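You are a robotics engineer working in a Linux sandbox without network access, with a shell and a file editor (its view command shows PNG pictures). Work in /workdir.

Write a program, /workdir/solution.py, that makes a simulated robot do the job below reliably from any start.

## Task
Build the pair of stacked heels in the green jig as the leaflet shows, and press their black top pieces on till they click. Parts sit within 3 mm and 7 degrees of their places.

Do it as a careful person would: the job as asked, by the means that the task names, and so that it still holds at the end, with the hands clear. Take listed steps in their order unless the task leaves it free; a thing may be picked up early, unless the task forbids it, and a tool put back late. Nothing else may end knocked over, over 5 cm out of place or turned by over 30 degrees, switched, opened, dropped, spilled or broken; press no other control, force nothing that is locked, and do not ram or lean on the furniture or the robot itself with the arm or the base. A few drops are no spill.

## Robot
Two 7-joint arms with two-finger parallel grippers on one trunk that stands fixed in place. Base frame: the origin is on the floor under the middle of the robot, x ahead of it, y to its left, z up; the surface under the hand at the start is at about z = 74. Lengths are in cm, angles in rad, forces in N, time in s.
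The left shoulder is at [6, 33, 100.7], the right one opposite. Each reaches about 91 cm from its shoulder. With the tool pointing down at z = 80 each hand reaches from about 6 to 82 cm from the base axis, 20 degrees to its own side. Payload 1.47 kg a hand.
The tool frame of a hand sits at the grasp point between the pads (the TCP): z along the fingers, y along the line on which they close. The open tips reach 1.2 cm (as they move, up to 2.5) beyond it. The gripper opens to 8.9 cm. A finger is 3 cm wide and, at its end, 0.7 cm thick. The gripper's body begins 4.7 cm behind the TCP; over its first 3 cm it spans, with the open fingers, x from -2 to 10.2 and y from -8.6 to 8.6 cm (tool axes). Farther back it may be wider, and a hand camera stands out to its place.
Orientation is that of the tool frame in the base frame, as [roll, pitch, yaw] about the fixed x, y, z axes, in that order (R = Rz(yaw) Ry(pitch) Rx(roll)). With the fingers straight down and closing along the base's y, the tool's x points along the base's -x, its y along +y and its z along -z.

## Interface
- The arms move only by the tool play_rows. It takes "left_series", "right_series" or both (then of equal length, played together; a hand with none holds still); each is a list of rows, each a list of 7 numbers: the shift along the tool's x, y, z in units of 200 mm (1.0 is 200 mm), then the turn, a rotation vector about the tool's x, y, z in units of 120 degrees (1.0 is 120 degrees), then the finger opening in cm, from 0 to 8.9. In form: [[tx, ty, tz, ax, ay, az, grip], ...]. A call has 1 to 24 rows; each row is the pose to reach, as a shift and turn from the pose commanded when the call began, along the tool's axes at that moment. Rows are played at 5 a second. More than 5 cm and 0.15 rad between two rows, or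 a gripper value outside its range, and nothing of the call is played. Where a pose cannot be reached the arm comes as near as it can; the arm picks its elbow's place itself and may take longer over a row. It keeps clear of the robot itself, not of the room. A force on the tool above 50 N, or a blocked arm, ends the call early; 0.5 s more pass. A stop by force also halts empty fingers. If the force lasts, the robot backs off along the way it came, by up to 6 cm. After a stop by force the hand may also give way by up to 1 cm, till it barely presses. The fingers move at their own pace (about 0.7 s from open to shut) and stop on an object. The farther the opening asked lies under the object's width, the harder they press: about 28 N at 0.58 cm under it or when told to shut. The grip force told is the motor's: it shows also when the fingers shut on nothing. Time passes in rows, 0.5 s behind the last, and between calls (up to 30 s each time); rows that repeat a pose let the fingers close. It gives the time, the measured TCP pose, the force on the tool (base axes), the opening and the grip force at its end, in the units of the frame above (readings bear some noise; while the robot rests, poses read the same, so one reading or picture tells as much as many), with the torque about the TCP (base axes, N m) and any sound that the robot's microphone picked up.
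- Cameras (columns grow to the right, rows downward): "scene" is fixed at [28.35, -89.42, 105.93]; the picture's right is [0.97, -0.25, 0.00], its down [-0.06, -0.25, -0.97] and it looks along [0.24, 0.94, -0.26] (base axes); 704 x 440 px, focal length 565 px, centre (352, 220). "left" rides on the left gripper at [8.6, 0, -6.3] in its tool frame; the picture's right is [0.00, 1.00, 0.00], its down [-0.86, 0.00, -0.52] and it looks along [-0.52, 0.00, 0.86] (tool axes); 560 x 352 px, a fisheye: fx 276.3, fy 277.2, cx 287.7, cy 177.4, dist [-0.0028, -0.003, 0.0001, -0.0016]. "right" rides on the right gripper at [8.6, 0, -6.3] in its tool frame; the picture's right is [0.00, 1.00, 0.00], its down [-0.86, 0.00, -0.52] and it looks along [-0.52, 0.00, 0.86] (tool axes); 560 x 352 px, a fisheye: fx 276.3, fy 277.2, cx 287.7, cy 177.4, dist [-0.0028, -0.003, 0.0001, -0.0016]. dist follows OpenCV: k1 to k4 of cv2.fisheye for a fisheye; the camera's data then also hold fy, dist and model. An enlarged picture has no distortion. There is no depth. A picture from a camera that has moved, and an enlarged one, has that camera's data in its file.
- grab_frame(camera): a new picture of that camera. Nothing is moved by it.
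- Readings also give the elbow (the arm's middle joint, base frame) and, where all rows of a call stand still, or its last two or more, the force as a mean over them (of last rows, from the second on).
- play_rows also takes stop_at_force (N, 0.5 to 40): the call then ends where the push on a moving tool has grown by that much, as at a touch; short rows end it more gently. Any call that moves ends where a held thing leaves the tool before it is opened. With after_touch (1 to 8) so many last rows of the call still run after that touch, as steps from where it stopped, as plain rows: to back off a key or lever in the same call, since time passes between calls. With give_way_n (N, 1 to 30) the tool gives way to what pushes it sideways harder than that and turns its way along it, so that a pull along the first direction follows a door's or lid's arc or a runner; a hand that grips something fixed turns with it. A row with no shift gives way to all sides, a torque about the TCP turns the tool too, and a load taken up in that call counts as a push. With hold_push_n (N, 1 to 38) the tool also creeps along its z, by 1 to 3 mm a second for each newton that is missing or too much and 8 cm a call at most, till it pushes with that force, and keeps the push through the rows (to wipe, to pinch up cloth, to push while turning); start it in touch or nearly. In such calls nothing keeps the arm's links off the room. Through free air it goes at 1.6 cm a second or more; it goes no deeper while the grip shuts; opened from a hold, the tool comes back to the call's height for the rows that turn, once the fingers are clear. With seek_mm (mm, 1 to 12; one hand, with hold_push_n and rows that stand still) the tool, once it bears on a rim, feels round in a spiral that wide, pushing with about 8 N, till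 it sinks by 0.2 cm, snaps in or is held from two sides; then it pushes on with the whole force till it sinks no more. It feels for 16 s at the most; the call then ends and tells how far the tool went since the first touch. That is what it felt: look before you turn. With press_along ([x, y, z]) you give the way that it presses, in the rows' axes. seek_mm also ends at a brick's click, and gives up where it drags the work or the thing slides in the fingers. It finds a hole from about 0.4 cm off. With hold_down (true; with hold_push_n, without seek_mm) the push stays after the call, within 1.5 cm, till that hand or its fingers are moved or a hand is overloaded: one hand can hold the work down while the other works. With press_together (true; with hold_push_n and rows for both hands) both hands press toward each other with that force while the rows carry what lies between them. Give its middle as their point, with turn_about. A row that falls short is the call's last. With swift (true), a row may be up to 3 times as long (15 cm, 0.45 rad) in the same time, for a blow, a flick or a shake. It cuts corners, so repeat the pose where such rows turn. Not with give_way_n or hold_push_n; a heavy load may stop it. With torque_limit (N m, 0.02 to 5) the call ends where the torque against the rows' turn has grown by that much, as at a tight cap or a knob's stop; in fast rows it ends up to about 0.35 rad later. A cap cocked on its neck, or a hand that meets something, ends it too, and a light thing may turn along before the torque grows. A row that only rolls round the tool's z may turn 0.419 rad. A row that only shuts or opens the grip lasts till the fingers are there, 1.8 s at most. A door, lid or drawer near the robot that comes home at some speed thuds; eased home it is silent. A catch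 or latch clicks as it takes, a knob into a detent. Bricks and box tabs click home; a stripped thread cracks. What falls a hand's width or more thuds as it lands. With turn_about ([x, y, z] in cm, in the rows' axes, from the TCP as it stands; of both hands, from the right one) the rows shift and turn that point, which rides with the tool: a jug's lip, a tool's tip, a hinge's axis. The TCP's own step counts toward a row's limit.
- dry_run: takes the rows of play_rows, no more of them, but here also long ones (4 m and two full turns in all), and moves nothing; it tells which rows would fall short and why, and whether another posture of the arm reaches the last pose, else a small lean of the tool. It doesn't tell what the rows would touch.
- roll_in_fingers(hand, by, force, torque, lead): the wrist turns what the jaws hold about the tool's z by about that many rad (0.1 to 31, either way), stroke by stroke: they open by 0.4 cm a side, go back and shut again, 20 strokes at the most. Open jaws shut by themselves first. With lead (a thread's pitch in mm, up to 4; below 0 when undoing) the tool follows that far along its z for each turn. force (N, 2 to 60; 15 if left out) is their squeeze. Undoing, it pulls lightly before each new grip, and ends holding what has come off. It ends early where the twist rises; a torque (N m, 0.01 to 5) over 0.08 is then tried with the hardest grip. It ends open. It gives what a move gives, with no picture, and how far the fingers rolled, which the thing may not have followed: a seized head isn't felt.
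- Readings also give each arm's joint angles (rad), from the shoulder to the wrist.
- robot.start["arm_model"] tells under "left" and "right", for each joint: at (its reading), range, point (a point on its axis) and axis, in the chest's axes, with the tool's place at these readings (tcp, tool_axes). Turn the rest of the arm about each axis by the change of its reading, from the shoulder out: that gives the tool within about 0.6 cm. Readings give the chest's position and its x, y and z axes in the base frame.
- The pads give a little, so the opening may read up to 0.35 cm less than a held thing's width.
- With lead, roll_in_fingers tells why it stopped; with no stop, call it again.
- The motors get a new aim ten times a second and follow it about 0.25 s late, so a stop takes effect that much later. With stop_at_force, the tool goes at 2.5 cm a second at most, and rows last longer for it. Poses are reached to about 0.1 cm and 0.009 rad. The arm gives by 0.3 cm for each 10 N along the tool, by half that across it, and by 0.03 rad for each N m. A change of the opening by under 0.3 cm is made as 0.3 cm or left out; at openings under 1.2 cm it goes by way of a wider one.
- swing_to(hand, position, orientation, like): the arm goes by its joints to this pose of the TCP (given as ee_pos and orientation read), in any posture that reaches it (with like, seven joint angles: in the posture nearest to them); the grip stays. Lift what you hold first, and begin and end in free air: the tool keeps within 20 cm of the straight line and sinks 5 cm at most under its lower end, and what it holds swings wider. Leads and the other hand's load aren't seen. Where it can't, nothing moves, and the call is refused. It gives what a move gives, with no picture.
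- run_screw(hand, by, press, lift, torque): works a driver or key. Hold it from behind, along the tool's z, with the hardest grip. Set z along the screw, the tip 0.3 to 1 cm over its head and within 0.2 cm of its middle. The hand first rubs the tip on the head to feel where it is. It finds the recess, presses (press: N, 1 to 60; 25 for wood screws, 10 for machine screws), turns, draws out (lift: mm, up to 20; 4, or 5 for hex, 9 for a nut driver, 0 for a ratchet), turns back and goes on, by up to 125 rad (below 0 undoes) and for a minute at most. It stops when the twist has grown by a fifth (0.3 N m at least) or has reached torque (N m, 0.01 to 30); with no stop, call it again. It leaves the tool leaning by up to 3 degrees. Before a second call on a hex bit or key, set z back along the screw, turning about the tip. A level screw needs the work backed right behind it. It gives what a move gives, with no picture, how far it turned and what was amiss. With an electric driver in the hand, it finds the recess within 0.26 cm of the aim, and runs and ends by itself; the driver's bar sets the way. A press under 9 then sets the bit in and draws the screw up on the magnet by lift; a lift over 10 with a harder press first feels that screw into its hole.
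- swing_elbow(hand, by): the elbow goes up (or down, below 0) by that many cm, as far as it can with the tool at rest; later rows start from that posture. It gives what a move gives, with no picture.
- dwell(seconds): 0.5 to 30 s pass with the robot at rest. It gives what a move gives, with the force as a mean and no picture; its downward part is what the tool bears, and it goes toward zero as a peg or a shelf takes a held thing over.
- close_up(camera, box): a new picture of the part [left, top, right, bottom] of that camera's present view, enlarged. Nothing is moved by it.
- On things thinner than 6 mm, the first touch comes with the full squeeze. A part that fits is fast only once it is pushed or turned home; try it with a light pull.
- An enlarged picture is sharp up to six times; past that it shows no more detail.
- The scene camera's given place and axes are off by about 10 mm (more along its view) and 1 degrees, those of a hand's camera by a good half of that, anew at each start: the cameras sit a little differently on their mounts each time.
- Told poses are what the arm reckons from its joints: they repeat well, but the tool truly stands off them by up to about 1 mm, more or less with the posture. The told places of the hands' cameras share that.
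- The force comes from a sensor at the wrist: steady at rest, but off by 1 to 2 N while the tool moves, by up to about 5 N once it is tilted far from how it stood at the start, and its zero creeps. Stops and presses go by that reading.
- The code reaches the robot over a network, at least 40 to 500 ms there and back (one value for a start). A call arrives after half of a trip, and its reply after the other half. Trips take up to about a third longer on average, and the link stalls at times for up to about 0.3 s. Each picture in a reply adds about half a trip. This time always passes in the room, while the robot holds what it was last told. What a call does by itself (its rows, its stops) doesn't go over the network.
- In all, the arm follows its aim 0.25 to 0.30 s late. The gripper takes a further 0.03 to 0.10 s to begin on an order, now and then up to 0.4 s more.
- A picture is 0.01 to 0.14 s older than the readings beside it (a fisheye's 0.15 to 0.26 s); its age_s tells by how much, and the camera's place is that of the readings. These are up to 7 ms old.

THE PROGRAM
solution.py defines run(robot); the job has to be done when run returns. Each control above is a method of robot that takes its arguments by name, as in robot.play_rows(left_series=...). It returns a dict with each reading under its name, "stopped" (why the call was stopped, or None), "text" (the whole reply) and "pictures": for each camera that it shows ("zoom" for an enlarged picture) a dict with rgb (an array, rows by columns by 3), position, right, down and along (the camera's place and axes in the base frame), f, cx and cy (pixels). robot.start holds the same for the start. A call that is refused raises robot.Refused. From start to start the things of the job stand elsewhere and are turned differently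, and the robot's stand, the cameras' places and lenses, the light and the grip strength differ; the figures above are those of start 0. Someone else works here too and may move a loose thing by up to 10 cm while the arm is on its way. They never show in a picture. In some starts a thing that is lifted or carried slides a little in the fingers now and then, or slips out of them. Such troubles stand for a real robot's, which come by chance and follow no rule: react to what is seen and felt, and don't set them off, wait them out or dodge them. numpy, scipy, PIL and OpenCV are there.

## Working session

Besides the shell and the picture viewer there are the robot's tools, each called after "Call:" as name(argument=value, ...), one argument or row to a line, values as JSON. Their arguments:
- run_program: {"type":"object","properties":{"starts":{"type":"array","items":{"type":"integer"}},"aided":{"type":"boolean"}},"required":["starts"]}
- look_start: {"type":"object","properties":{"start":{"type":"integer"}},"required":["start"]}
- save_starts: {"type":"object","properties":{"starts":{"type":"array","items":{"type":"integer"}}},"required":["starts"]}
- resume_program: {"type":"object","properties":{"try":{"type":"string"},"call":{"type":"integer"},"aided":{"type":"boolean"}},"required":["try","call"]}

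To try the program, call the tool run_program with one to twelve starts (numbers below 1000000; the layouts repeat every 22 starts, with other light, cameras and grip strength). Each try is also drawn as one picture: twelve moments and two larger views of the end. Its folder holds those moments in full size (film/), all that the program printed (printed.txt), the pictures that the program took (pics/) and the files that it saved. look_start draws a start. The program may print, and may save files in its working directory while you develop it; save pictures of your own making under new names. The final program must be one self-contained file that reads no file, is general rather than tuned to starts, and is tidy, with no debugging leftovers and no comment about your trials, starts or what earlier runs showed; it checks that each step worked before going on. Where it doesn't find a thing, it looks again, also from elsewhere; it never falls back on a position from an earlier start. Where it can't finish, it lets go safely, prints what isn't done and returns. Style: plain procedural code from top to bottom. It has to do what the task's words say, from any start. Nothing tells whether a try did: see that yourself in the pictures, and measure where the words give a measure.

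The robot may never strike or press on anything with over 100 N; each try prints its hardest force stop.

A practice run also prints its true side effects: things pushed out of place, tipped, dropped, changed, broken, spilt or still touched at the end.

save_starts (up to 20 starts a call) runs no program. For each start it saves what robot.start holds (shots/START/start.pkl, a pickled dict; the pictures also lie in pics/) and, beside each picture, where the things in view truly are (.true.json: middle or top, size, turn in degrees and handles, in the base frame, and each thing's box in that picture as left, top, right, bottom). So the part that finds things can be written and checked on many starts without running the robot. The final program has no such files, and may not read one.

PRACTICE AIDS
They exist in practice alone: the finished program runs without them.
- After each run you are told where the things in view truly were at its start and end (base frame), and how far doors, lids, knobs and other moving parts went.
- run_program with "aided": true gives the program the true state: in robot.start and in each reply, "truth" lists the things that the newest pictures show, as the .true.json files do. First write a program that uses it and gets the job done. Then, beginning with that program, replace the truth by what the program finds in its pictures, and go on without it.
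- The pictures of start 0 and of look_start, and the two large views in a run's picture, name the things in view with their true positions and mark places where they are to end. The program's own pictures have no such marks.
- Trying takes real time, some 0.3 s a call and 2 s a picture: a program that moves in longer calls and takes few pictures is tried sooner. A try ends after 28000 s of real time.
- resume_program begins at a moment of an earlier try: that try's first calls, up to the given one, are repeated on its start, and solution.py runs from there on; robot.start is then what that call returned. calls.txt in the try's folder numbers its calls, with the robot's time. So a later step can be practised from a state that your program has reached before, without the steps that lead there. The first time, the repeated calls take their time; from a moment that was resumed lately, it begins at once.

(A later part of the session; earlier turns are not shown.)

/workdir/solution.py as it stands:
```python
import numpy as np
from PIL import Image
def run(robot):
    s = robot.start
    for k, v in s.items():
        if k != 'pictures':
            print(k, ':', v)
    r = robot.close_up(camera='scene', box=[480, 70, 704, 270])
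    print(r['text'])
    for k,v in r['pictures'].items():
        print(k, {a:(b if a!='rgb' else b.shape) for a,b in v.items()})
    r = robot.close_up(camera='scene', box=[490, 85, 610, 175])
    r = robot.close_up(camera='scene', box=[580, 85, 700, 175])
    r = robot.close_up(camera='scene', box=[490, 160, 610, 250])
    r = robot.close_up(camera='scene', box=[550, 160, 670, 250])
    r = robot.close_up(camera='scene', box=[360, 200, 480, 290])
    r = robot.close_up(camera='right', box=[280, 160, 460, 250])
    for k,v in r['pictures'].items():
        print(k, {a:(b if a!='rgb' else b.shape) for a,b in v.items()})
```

View /tmp/scenes0.png

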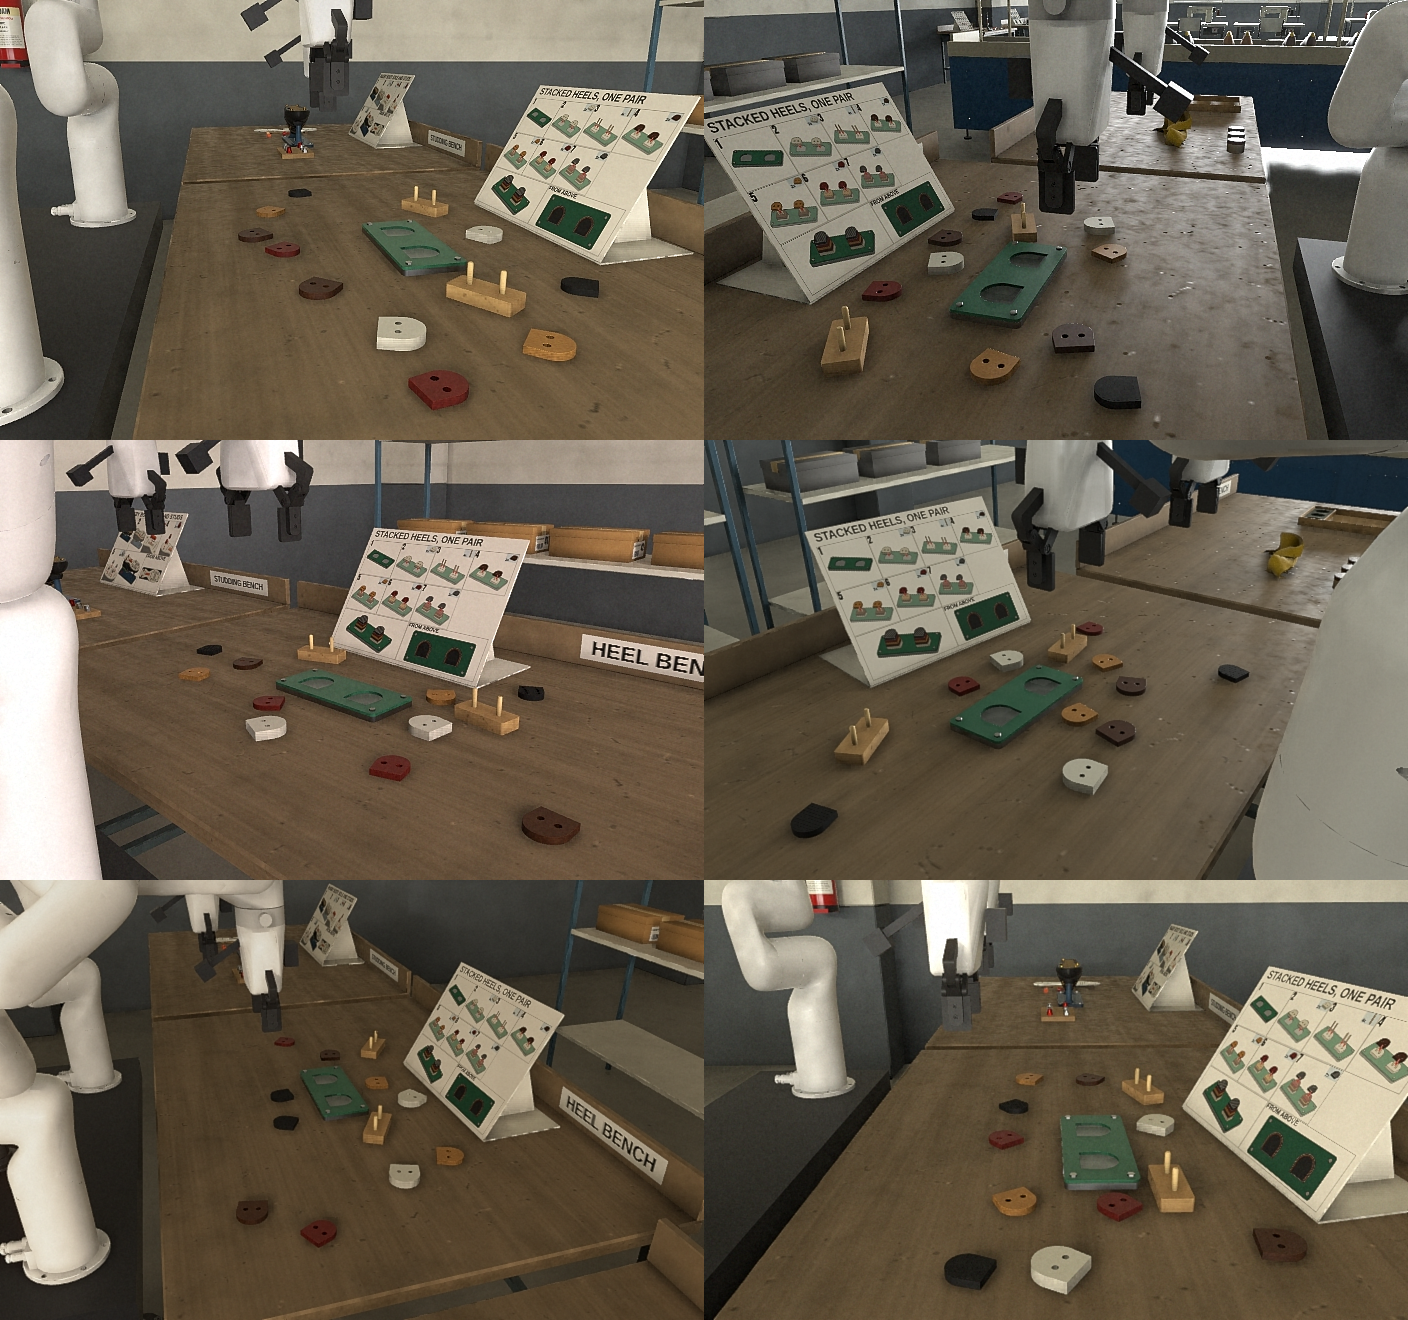

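View /tmp/scenes1.png

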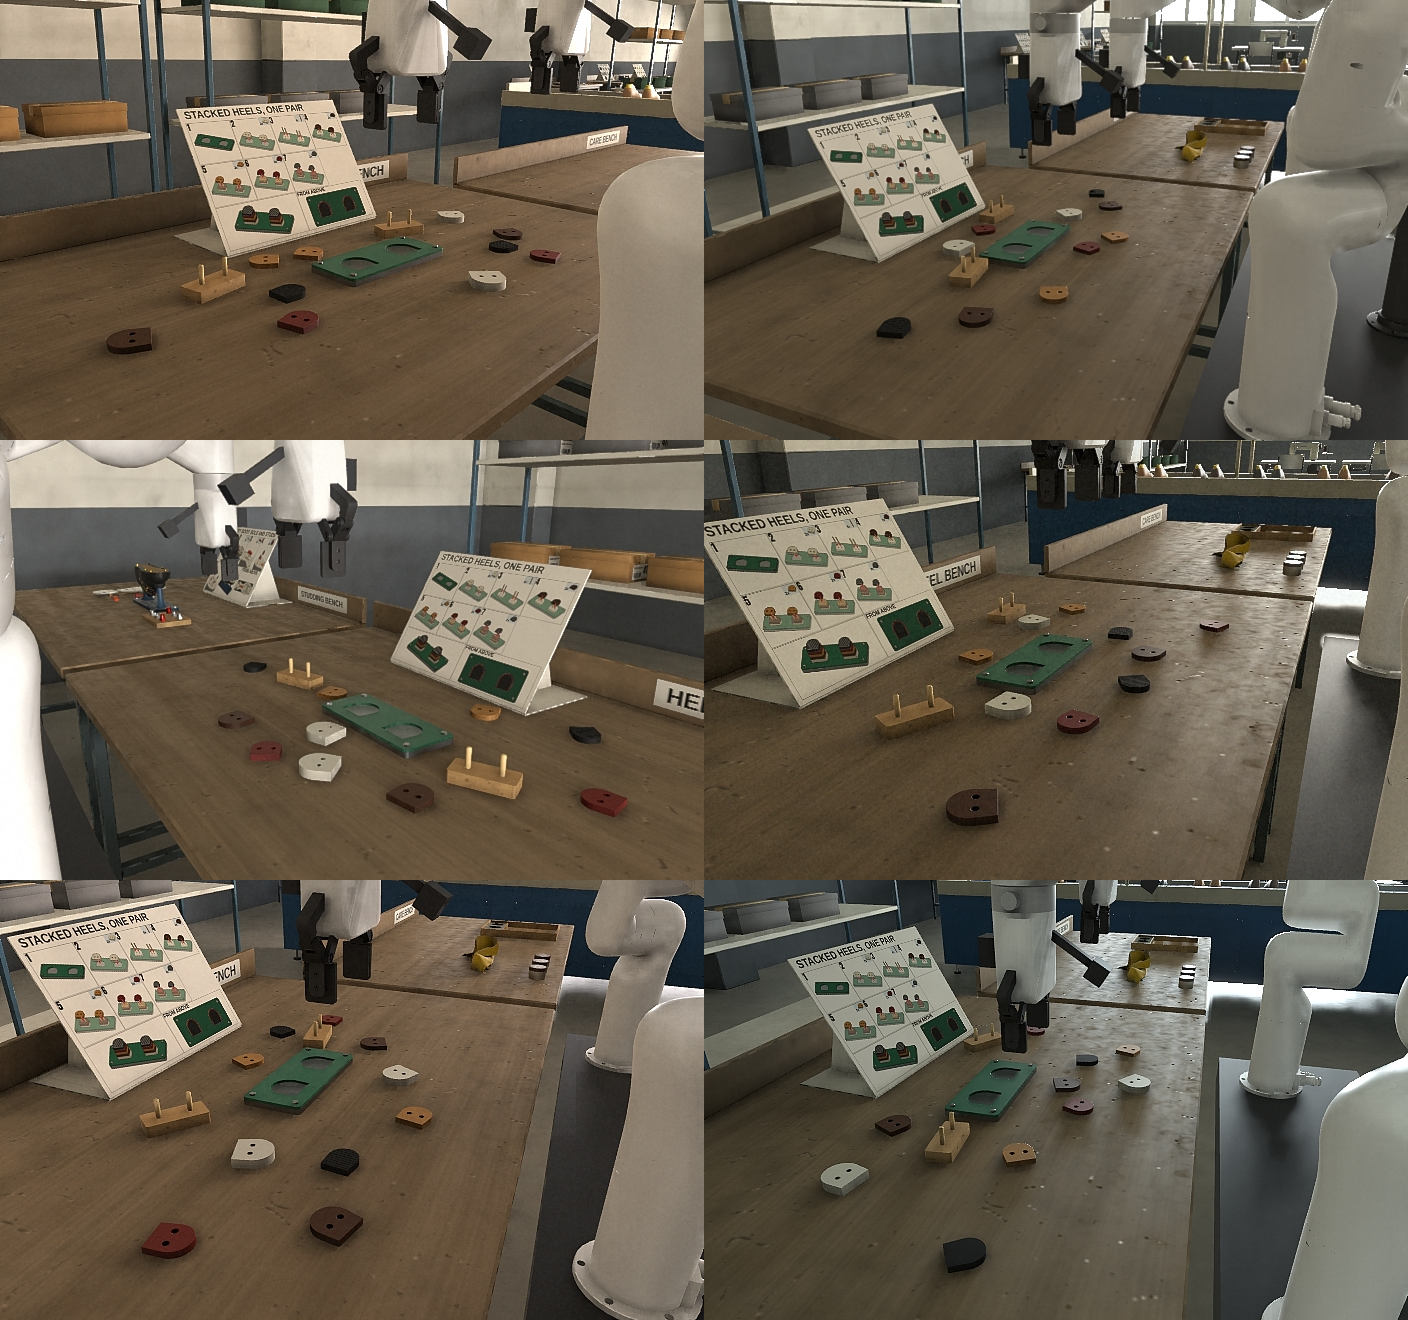

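```bash
mkdir -p /workdir/dev && cd /workdir/dev && cat > lib0.py <<'EOF'
import numpy as np, pickle, time
from scipy.spatial.transform import Rotation as Rot
S = {}
def keep(r):
    S['r'] = r
    return r
def pose(h):
    r = S['r']
    return np.array(r[h+'_ee_pos'], float), Rot.from_euler('xyz', r[h+'_orientation']).as_matrix()
def down(az, tilt=0.0):
    # az: azimuth of the tool's x (camera side)
    x = np.array([np.cos(az), np.sin(az), 0]); z = np.array([0, 0, -1.0])
    R = np.column_stack([x, np.cross(z, x), z])
    return R @ Rot.from_rotvec([0, tilt, 0]).as_matrix()
def move(robot, h, p, R, g, step=4.0, extra=0, **kw):
    p0, R0 = pose(h)
    d = R0.T @ (np.array(p) - p0); w = Rot.from_matrix(R0.T @ R).as_rotvec()
    n = int(max(1, np.ceil(np.linalg.norm(d)/step), np.ceil(np.linalg.norm(w)/0.14)))
    assert n + extra <= 24, n
    rows = [[*(d*k/n/20), *(w*k/n/np.radians(120)), g] for k in range(1, n+1)]
    rows += [rows[-1]]*extra
    rows = [[float(v) for v in r] for r in rows]
    return keep(robot.play_rows(**{h+'_series': rows}, **kw))
def brief(h, tag=''):
    r = S['r']
    print(tag, 't', r['time'], r[h+'_ee_pos'], r[h+'_orientation'], 'F', r[h+'_contact_force'], 'M', r[h+'_moment'], 'gap', r[h+'_finger_gap'], r[h+'_finger_force'], 'q', r[h+'_joint angles'], 'stop', r['stopped'], list(r.get('pictures', {})))
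EOF
cat > e1.py <<'EOF'
def run(robot):
    keep(robot.start)
    h='right'
    R=down(np.pi)
    t0=time.time()
    r=move(robot,h,[50,-10,85],R,8.9); print(r['text']); print(time.time()-t0, list(r.keys()))
    for g in [8.9,7.5,6.5,5.5,4.5,3,1.5,0.8,0]:
        move(robot,h,[50,-10,77.5],R,g,extra=4); brief(h,'above')
        r=move(robot,h,[50,-10,74.5],R,g,step=0.15,stop_at_force=3); brief(h,'touch %s'%g)
        if g==8.9: print(r['text'])
        r=keep(robot.dwell(seconds=0.5)); brief(h,'  dwell')
    move(robot,h,[50,-10,85],R,8.9)
    print(time.time()-t0)
    for i,(x,y) in enumerate([(49,-31.6),(42,-15.3),(61,-6),(63.6,-24.1)]):
        for z in (88,82):
            move(robot,h,[x+2,y,z],R,8.9,extra=2); brief(h,'look')
            r=robot.grab_frame(camera=h)
            r=robot.close_up(camera=h,box=[188,77,388,277])
    print(r['text'])
    print(time.time()-t0)
EOF
cat lib0.py e1.py > ../solution.py
```

```text
(no output)
```

Call:
run_program(
  starts=[0],
)

```text
start 0: the program ran to its end; ended at 79 s after 53 calls; force stops 0; side effects: none; picture: runs/003_start0/film.png
truly, at the start (base frame, cm): heel seat middle [77.3, 2.4, 74.7], turned -59.0 degrees; heel dowel middle [71.9, 25.6, 76.9], turned -61.0 degrees; heel dowel middle [74.3, 21.2, 76.9], turned -61.0 degrees; heel lift middle [35.1, 12.8, 74.5], turned 114.0 degrees; heel lift middle [39.7, 29.0, 74.5], turned 135.0 degrees; heel lift middle [39.7, 3.1, 74.5], turned -145.0 degrees; heel seat middle [49.0, -31.6, 74.7], turned -109.0 degrees; heel dowel middle [62.2, -22.0, 76.9], turned -57.0 degrees; heel dowel middle [65.0, -26.1, 76.9], turned -57.0 degrees; heel lift middle [42.0, -15.3, 74.5], turned 136.0 degrees; heel lift middle [64.8, -38.1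, 74.5], turned -131.0 degrees; heel lift middle [49.3, -43.2, 74.5], turned -79.0 degrees; top piece middle [48.7, 45.1, 74.5], turned 101.0 degrees; top piece middle [78.8, -23.6, 74.5], turned 53.0 degrees; dowel holder middle [73.1, 23.4, 75.0], turned -61.0 degrees; dowel holder middle [63.6, -24.1, 75.0], turned -57.0 degrees
truly, at the end (base frame, cm): heel seat middle [77.3, 2.4, 74.7], turned -59.0 degrees; heel dowel middle [71.9, 25.6, 76.9], turned -61.0 degrees; heel dowel middle [74.3, 21.2, 76.9], turned -61.0 degrees; heel lift middle [35.1, 12.8, 74.5], turned 114.0 degrees; heel lift middle [39.7, 29.0, 74.5], turned 135.0 degrees; heel lift middle [39.7, 3.1, 74.5], turned -145.0 degrees; heel seat middle [43.4, -31.4, 74.7], turned -110.0 degrees; heel dowel middle [62.2, -22.0, 76.9], turned -57.0 degrees; heel dowel middle [65.0, -26.1, 76.9], turned -57.0 degrees; heel lift middle [42.0, -15.3, 74.5], turned 136.0 degrees; heel lift middle [64.8, -38.1, 74.5], turned -131.0 degrees; heel lift middle [49.3, -43.2, 74.5], turned -79.0 degrees; top piece middle [48.7, 45.1, 74.5], turned 101.0 degrees; top piece middle [78.8, -23.6, 74.5], turned 53.0 degrees; dowel holder middle [63.6, -24.1, 75.0], turned -57.0 degrees; dowel holder middle [73.1, 23.4, 75.0], turned -61.0 degrees
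): the force on the tool changed by as much as was asked; the commanded pose now lies on the row's line, as far along as the tool got []
  dwell t 50.5 [49.99, -10.01, 76.48] [3.142, 0.0, 3.14] F [0.0, 0.1, -0.1] M [-0.03, 0.01, -0.01] gap 0.79 0.0 q [0.904, 0.456, -0.424, 2.131, 0.319, 0.613, -2.885] stop None []
above t 52.3 [49.99, -10.03, 77.5] [3.142, 0.0, 3.142] F [0.1, 0.2, -0.2] M [-0.04, 0.02, -0.01] gap 0.0 21.9 q [0.911, 0.431, -0.433, 2.133, 0.3, 0.635, -2.871] stop None []
touch 0 t 55.0 [49.97, -9.99, 76.41] [3.142, 0.0, 3.142] F [0.0, -0.1, 0.3] M [-0.02, 0.01, 0.0] gap 0.0 21.7 q [0.897, 0.456, -0.415, 2.131, 0.314, 0.611, -2.882] stop stopped in row 10 (right hand): the force on the tool changed by as much as was asked; the commanded pose now lies on the row's line, as far along as the tool got []
  dwell t 56.2 [49.97, -9.98, 76.41] [3.142, 0.0, 3.14] F [-0.2, 0.0, 0.1] M [-0.02, -0.01, 0.0] gap 0.0 21.9 q [0.897, 0.456, -0.415, 2.131, 0.314, 0.611, -2.882] stop None []
32.2185595035553
look t 60.4 [51.11, -31.54, 88.13] [-3.14, -0.005, -3.138] F [0.0, 0.0, -0.1] M [-0.01, 0.03, 0.0] gap 8.87 0.0 q [-0.665, 0.072, 0.705, 2.239, -0.063, 0.855, -3.065] stop None []
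look t 62.7 [50.93, -31.57, 81.94] [-3.138, -0.002, -3.138] F [0.3, 0.3, 0.0] M [-0.06, 0.06, 0.0] gap 8.87 0.0 q [-0.627, 0.213, 0.66, 2.3, -0.211, 0.682, -2.958] stop None []
look t 65.6 [44.07, -15.33, 88.04] [3.14, 0.005, 3.136] F [0.1, 0.1, -0.1] M [-0.03, 0.03, 0.0] gap 8.87 0.2 q [-0.428, -0.075, 0.859, 2.365, 0.077, 0.822, -2.759] stop None []
look t 67.8 [44.0, -15.3, 81.96] [3.141, 0.0, -3.138] F [0.4, 0.0, -0.1] M [-0.01, 0.06, 0.0] gap 8.87 0.0 q [-0.412, 0.124, 0.841, 2.416, -0.152, 0.649, -2.597] stop None []
look t 70.8 [63.03, -6.01, 88.02] [-3.14, 0.002, 3.136] F [-0.1, 0.2, 0.1] M [-0.05, -0.01, 0.01] gap 8.87 0.0 q [-0.033, 0.74, 0.684, 1.396, -0.483, 1.175, -2.428] stop None []
look t 73.1 [62.98, -5.99, 82.02] [3.14, -0.003, -3.138] F [0.3, 0.3, 0.0] M [-0.06, 0.03, 0.0] gap 8.87 0.1 q [-0.026, 0.815, 0.649, 1.45, -0.527, 1.056, -2.41] stop None []
look t 75.9 [65.64, -24.15, 87.96] [3.14, -0.003, -3.138] F [0.1, 0.3, 0.1] M [-0.05, 0.03, 0.0] gap 8.87 0.2 q [-0.379, 0.637, 0.684, 1.559, -0.431, 1.105, -2.74] stop None []
look t 78.1 [65.55, -24.05, 82.0] [3.141, 0.002, 3.137] F [0.2, 0.1, 0.2] M [-0.01, 0.03, -0.01] gap 8.87 0.1 q [-0.358, 0.71, 0.639, 1.618, -0.489, 0.976, -2.693] stop None []
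2.55 times; it has an f, cx and cy of its own
55.04534554481506
```

```bash
cd /workdir && head -c 6500 runs/003_start0/printed.txt | cut -c1-260; grep -E "dwell" runs/003_start0/printed.txt | cut -c1-110; ls runs/003_start0/pics | grep png | tr '\n' ' '
python3 - <<'EOF'
from PIL import Image
import glob
f=sorted(glob.glob('/workdir/runs/003_start0/pics/*zoom.png'))
W=Image.new('RGB',(560*3,560*2))
for i,k in enumerate([1,3,5,7,4,6]):
    W.paste(Image.open(f[k]),(560*(i%3),560*(i//3)))
W.save('/tmp/a.png')
EOF
```

```text
time: 1.9
left_ee_pos: [49.88, 19.64, 97.95]
left_orientation: [3.14, 0.0, 3.141]
left_contact_force: [-0.2, 0.1, 0.1]
left_moment: [-0.01, -0.03, -0.01]
left_finger_gap: 8.87
left_finger_force: 0.0
left_joint angles: [0.274, -0.042, 0.023, 2.053, 0.0, 1.133, -2.847]
left_elbow: [9.8, 31.8, 130.2]
right_ee_pos: [50.03, -10.04, 84.98]
right_orientation: [-3.14, -0.002, -3.142]
right_contact_force: [0.1, 0.4, 0.1]
right_moment: [-0.07, 0.03, 0.0]
right_finger_gap: 8.87
right_finger_force: 0.0
right_joint angles: [1.34, 0.384, -0.911, 2.082, 0.401, 0.86, -2.946]
right_elbow: [13.18, -20.39, 126.71]
right joints allow a turn about the tool's z of: [6.283, -0.175]
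chest position: [0.0, -0.01, 100.68]
chest axes: [[1.0, 0.0001, 0.0001], [-0.0001, 1.0, 0.0], [-0.0001, 0.0, 1.0]]
1.0649998188018799 ['stopped', 'text', 'time', 'left_ee_pos', 'left_orientation', 'left_contact_force', 'left_moment', 'left_finger_gap', 'left_finger_force', 'left_joint angles', 'left_elbow', 'right_ee_pos', 'right_orientation', 'right_contact_force', 'right
above t 3.8 [49.99, -9.96, 77.49] [3.14, 0.002, 3.142] F [0.3, 0.1, 0.2] M [-0.02, 0.06, -0.01] gap 8.87 0.1 q [1.136, 0.496, -0.665, 2.119, 0.49, 0.677, -3.004] stop None []
touch 8.9 t 8.1 [50.0, -9.93, 75.19] [3.14, 0.002, 3.142] F [-0.3, 0.1, 0.6] M [-0.06, -0.02, -0.01] gap 8.87 0.0 q [0.958, 0.503, -0.473, 2.126, 0.4, 0.597, -2.939] stop stopped in row 18 (right hand): the force on the tool changed by as much as was asked; th
time: 8.1
left_ee_pos: [49.89, 19.63, 97.95]
left_orientation: [-3.142, 0.0, 3.141]
left_contact_force: [0.0, 0.1, 0.0]
left_moment: [-0.02, -0.02, -0.01]
left_finger_gap: 8.87
left_finger_force: 0.1
left_joint angles: [0.274, -0.042, 0.023, 2.053, 0.0, 1.133, -2.847]
left_elbow: [9.8, 31.8, 130.2]
right_ee_pos: [50.0, -9.93, 75.19]
right_orientation: [3.14, 0.002, 3.142]
right_contact_force: [-0.3, 0.1, 0.6]
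right_moment: [-0.06, -0.02, -0.01]
right_finger_gap: 8.87
right_finger_force: 0.0
right_joint angles: [0.958, 0.503, -0.473, 2.126, 0.4, 0.597, -2.939]
right_elbow: [18.41, -19.49, 124.09]
right joints allow a turn about the tool's z of: [6.283, -1.047]
chest position: [0.01, -0.01, 100.68]
chest axes: [[1.0, 0.0, 0.0], [0.0, 1.0, 0.0], [0.0, 0.0, 1.0]]
stopped in row 18 (right hand): the force on the tool changed by as much as was asked; the commanded pose now lies on the row's line, as far along as the tool got
  dwell t 9.3 [50.0, -9.93, 75.2] [3.14, 0.002, 3.142] F [-0.2, 0.0, 0.3] M [-0.06, -0.03, -0.01] gap 8.87 0.1 q [0.958, 0.503, -0.471, 2.126, 0.4, 0.597, -2.941] stop None []
above t 11.1 [49.97, -10.06, 77.5] [-3.141, 0.0, 3.142] F [-0.1, 0.1, 0.0] M [-0.01, 0.0, -0.01] gap 7.49 0.0 q [0.974, 0.445, -0.499, 2.129, 0.351, 0.646, -2.909] stop None []
touch 7.5 t 14.8 [50.02, -9.98, 75.7] [-3.141, -0.002, 3.142] F [0.4, 0.2, 0.1] M [-0.04, 0.05, 0.0] gap 7.49 0.0 q [0.948, 0.489, -0.466, 2.124, 0.377, 0.609, -2.925] stop stopped in row 15 (right hand): the force on the tool changed by as much as was asked; 
  dwell t 16.1 [50.02, -9.97, 75.7] [-3.141, 0.0, 3.142] F [0.2, 0.1, 0.0] M [-0.05, 0.05, 0.0] gap 7.49 0.2 q [0.948, 0.489, -0.466, 2.124, 0.377, 0.609, -2.927] stop None []
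above t 17.8 [50.02, -10.05, 77.51] [-3.141, 0.0, 3.142] F [0.1, 0.1, -0.1] M [-0.02, 0.02, 0.0] gap 6.48 0.0 q [0.96, 0.443, -0.485, 2.128, 0.34, 0.646, -2.901] stop None []
touch 6.5 t 21.1 [50.01, -10.04, 75.94] [-3.141, -0.002, 3.142] F [0.0, 0.3, 0.1] M [-0.05, 0.02, 0.0] gap 6.48 0.0 q [0.939, 0.478, -0.457, 2.126, 0.363, 0.613, -2.916] stop stopped in row 13 (right hand): the force on the tool changed by as much as was asked
  dwell t 22.4 [50.03, -10.05, 75.94] [-3.141, 0.0, 3.142] F [0.1, 0.2, 0.0] M [-0.05, 0.01, 0.0] gap 6.48 0.1 q [0.939, 0.478, -0.457, 2.126, 0.363, 0.613, -2.916] stop None []
above t 24.1 [49.97, -9.99, 77.52] [-3.141, 0.0, 3.142] F [-0.1, -0.1, -0.1] M [0.01, -0.01, -0.01] gap 5.47 0.1 q [0.951, 0.44, -0.475, 2.129, 0.33, 0.644, -2.894] stop None []
touch 5.5 t 27.1 [50.0, -9.89, 76.18] [-3.141, -0.002, 3.142] F [0.1, 0.4, 0.3] M [-0.06, 0.01, 0.01] gap 5.47 0.1 q [0.932, 0.471, -0.45, 2.126, 0.351, 0.616, -2.906] stop stopped in row 11 (right hand): the force on the tool changed by as much as was asked; 
  dwell t 28.4 [49.99, -9.89, 76.18] [-3.141, -0.002, 3.142] F [0.0, 0.3, 0.2] M [-0.05, 0.01, 0.0] gap 5.47 0.0 q [0.932, 0.471, -0.45, 2.126, 0.351, 0.616, -2.906] stop None []
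above t 30.1 [50.0, -10.06, 77.49] [-3.141, 0.0, 3.142] F [0.0, 0.3, -0.3] M [-0.05, 0.01, 0.0] gap 4.48 0.0 q [0.941, 0.438, -0.464, 2.129, 0.323, 0.642, -2.889] stop None []
touch 4.5 t 32.7 [49.97, -10.01, 76.33] [-3.141, -0.002, 3.142] F [0.2, -0.1, 0.0] M [0.0, 0.04, 0.0] gap 4.48 0.0 q [0.925, 0.464, -0.443, 2.129, 0.34, 0.616, -2.901] stop stopped in row 9 (right hand): the force on the tool changed by as much as was asked; t
  dwell t 34.0 [49.97, -10.01, 76.34] [-3.141, -0.002, 3.142] F [-0.1, 0.0, -0.1] M [-0.01, -0.01, 0.0] gap 4.48 0.0 q [0.925, 0.464, -0.445, 2.129, 0.34, 0.616, -2.901] stop None []
above t 35.7 [50.03, -10.08, 77.48] [3.142, 0.002, 3.14] F [0.2, 0.3, 0.0] M [-0.07, 0.03, 0.01] gap 3.01 0.1 q [0.932, 0.436, -0.456, 2.131, 0.318, 0.637, -2.885] stop None []
touch 3 t 38.4 [50.05, -9.95, 76.47] [3.142, 0.0, 3.142] F [0.3, 0.3, 0.5] M [-0.06, 0.04, 0.0] gap 3.01 0.0 q [0.918, 0.461, -0.438, 2.128, 0.332, 0.616, -2.894] stop stopped in row 9 (right hand): the force on the tool changed by as much as was asked; the co
  dwell t 39.6 [50.04, -9.96, 76.48] [3.142, 0.0, 3.14] F [0.3, 0.3, 0.3] M [-0.04, 0.05, 0.0] gap 3.01 0.1 q [0.918, 0.461, -0.438, 2.129, 0.332, 0.616, -2.894] stop None []
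above t 41.3 [49.96, -10.09, 77.51] [3.142, 0.0, 3.14] F [0.2, 0.1, 0.1] M [-0.03, 0.04, 0.0] gap 1.48 0.2 q [0.925, 0.433, -0.449, 2.133, 0.311, 0.635, -2.88] stop None []
touch 1.5 t 43.
  dwell t 9.3 [50.0, -9.93, 75.2] [3.14, 0.002, 3.142] F [-0.2, 0.0, 0.3] M [-0.06, -0.03, -0.01] gap 8.87 0.1
  dwell t 16.1 [50.02, -9.97, 75.7] [-3.141, 0.0, 3.142] F [0.2, 0.1, 0.0] M [-0.05, 0.05, 0.0] gap 7.49 0.2 q
  dwell t 22.4 [50.03, -10.05, 75.94] [-3.141, 0.0, 3.142] F [0.1, 0.2, 0.0] M [-0.05, 0.01, 0.0] gap 6.48 0.1
  dwell t 28.4 [49.99, -9.89, 76.18] [-3.141, -0.002, 3.142] F [0.0, 0.3, 0.2] M [-0.05, 0.01, 0.0] gap 5.47 0
  dwell t 34.0 [49.97, -10.01, 76.34] [-3.141, -0.002, 3.142] F [-0.1, 0.0, -0.1] M [-0.01, -0.01, 0.0] gap 4.
  dwell t 39.6 [50.04, -9.96, 76.48] [3.142, 0.0, 3.14] F [0.3, 0.3, 0.3] M [-0.04, 0.05, 0.0] gap 3.01 0.1 q 
  dwell t 45.1 [49.99, -10.0, 76.51] [3.142, 0.0, 3.142] F [0.0, 0.1, 0.1] M [-0.04, 0.02, -0.01] gap 1.48 0.0
  dwell t 50.5 [49.99, -10.01, 76.48] [3.142, 0.0, 3.14] F [0.0, 0.1, -0.1] M [-0.03, 0.01, -0.01] gap 0.79 0.
  dwell t 56.2 [49.97, -9.98, 76.41] [3.142, 0.0, 3.14] F [-0.2, 0.0, 0.1] M [-0.02, -0.01, 0.0] gap 0.0 21.9 
000_left.png 000_right.png 000_scene.png 041_right.png 042_zoom.png 044_right.png 045_zoom.png 048_right.png 049_zoom.png 051_right.png 052_zoom.png 055_right.png 056_zoom.png 058_right.png 059_zoom.png 062_right.png 063_zoom.png 065_right.png 066_zoom.png 
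```

View /tmp/a.png

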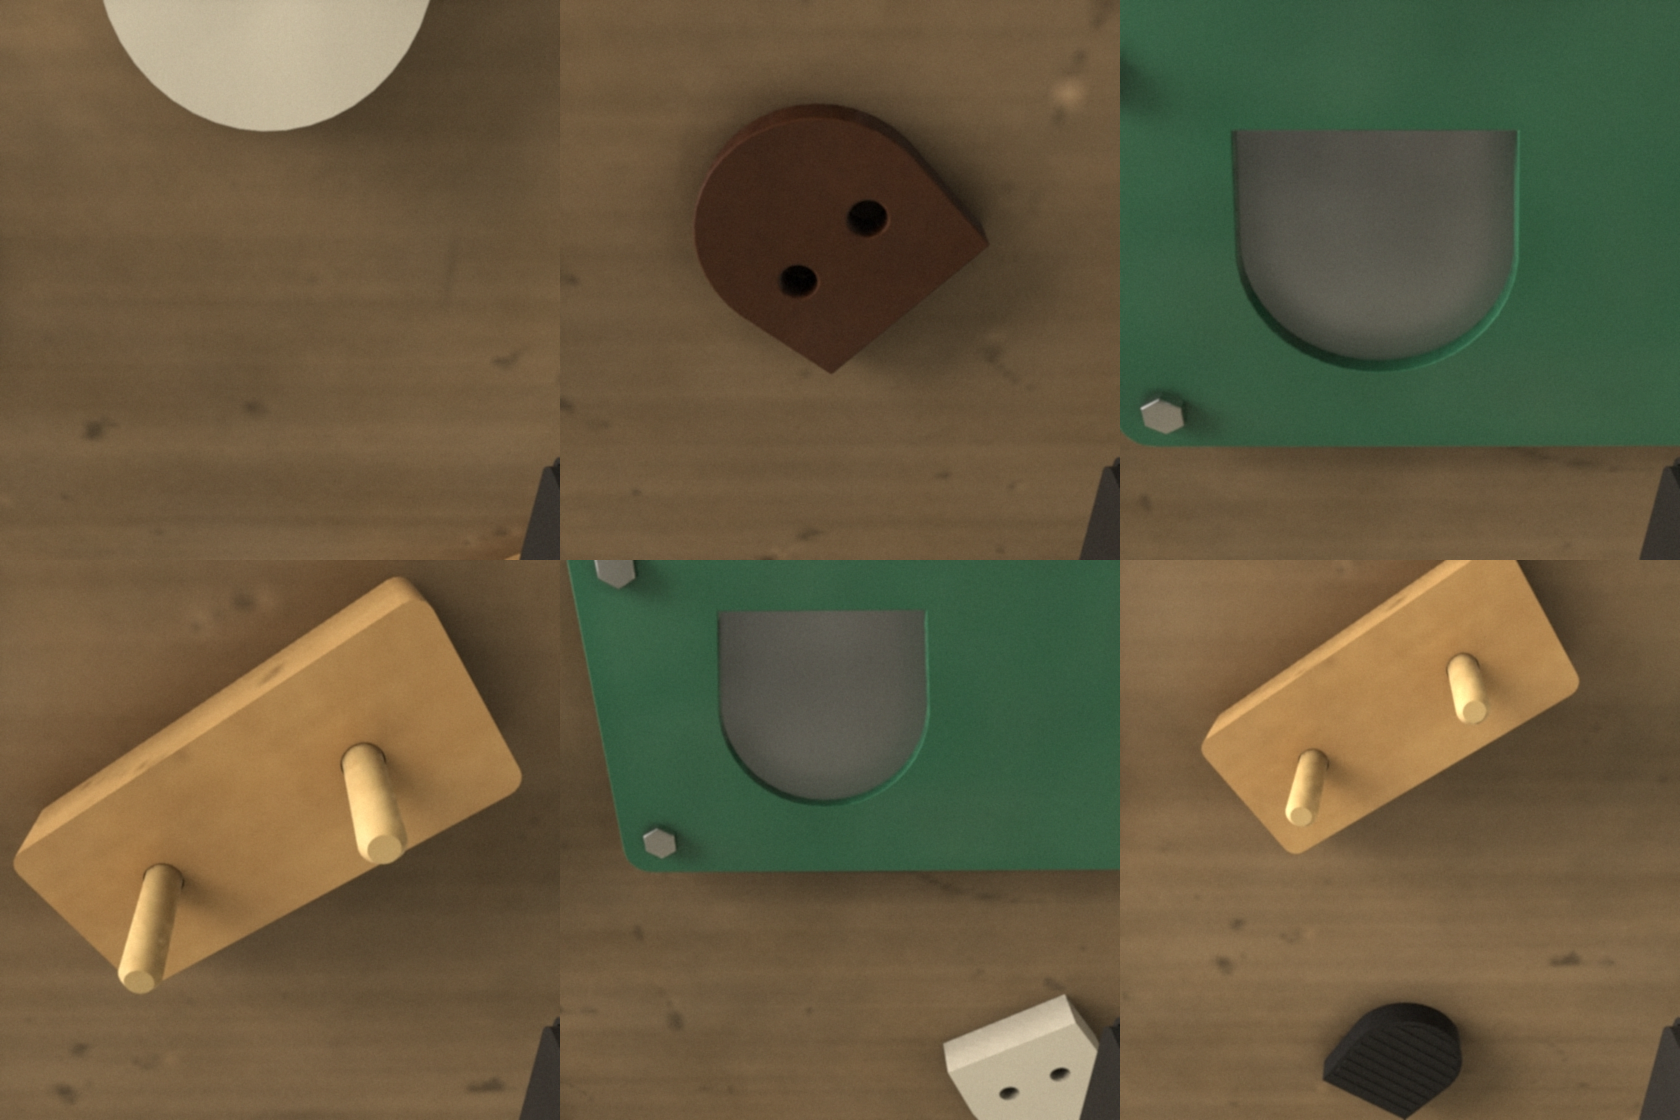

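```bash
cd /workdir/dev && cat > lib1.py <<'EOF'
import numpy as np, pickle, time
from scipy.spatial.transform import Rotation as Rot
S = {}
UP = np.array([0, 0, 1.0])
def keep(r):
    S['r'] = r
    return r
def pose(h):
    r = S['r']
    return np.array(r[h+'_ee_pos'], float), Rot.from_euler('xyz', r[h+'_orientation']).as_matrix()
def wrap(a): return (a + np.pi) % (2*np.pi) - np.pi
def rotv(v): return Rot.from_rotvec(v).as_matrix()
def frame(az, lean=0.0):
    x = np.array([np.cos(az), np.sin(az), 0])
    return np.column_stack([x, np.cross(-UP, x), -UP]) @ rotv([0, lean, 0])
def azim(R): return np.arctan2(R[0,1], -R[1,1]) + np.pi
def shoulder(h): return np.array([6, 33 if h=='left' else -33, 100.7])
def reach(h, p, R):
    v = R.T @ (p - 24.7*R[:,2] - shoulder(h))
    return np.hypot(np.hypot(v[0], v[1]) - 7.6, v[2]), np.arctan2(v[1], v[0])
def radial(h, p):
    d = p - shoulder(h); return np.arctan2(d[1], d[0])
def play(robot, h, poses, g, **kw):
    r = None
    for i in range(0, len(poses), 24):
        p0, R0 = S.get('cmd'+h) or pose(h)
        rows = [[float(v) for v in (*(R0.T@(p-p0)/20), *(Rot.from_matrix(R0.T@R).as_rotvec()/np.radians(120)), g)] for p, R in poses[i:i+24]]
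        r = keep(robot.play_rows(**{h+'_series': rows}, **kw))
        S['cmd'+h] = poses[i:i+24][-1]
        if r['stopped']:
            S['cmd'+h] = None
            break
    return r
def move(robot, h, p, R, g, step=4.0, extra=0, **kw):
    p = np.array(p, float)
    p0, R0 = S.get('cmd'+h) or pose(h)
    j7 = S['r'][h+'_joint angles'][6] * (1 if h=='left' else -1)
    t0 = j7 + wrap(reach(h, p0, R0)[1] - j7)
    guess = reach(h, p, R)[1] - t0 + radial(h, p) - radial(h, p0)
    turn = guess + wrap(azim(R) - azim(R0) - guess)
    w = Rot.from_matrix(R0.T @ rotv(-turn*UP) @ R).as_rotvec()
    n = int(max(1, np.ceil(np.linalg.norm(p-p0)/step), np.ceil(np.hypot(turn, np.linalg.norm(w))/0.14)))
    poses = [(p0+(p-p0)*t, rotv(turn*t*UP) @ R0 @ rotv(w*t)) for t in np.arange(1, n+1)/n]
    return play(robot, h, poses + poses[-1:]*extra, g, **kw)
def brief(h, tag=''):
    r = S['r']; p, R = pose(h); c = S.get('cmd'+h)
    e = '' if c is None else 'err %s %s' % (np.round(p-c[0], 2), np.round(Rot.from_matrix(R@c[1].T).as_rotvec(), 3))
    print(tag, 't', r['time'], r[h+'_ee_pos'], e, 'F', r[h+'_contact_force'], 'gap', r[h+'_finger_gap'], r[h+'_finger_force'], 'q', np.round(r[h+'_joint angles'],2).tolist(), 'tw %.1f %.2f' % reach(h,p,R), r['stopped'] or '', [l for l in r['text'].split('\n') if 'sound' in l or 'hear' in l or 'click' in l] or '')
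def campose(c, az, lean):
    R = frame(az, lean)
    return np.array(c, float) - R @ [8.6, 0, -6.3], R
SHOTS = []
def shot(robot, h, tag, box=None):
    r = robot.grab_frame(camera=h) if box is None else robot.close_up(camera=h, box=box)
    pic = r['pictures'][h if box is None else 'zoom']
    SHOTS.append(dict(tag=tag, hand=h, pic=pic, pose=pose(h), truth=r.get('truth'), gap=S['r'].get(h+'_finger_gap')))
    return pic
def dump():
    pickle.dump(SHOTS, open('shots.pkl', 'wb'))
EOF
cat > e2.py <<'EOF'
def run(robot):
    keep(robot.start)
    lean = np.radians(31)
    for h, s in (('left', 1), ('right', -1)):
        for x, y in ((45, 40), (45, 12), (72, 12), (72, 40)):
            p, R = campose([x, s*y, 112], 0, lean)
            move(robot, h, p, R, 8.9, extra=1); brief(h, 'survey')
            shot(robot, h, 'survey')
        move(robot, h, [40, s*45, 102], frame(0), 8.9); brief(h, 'park')
    dump()
EOF
cat lib1.py e2.py > ../solution.py
```

```text
(no output)
```

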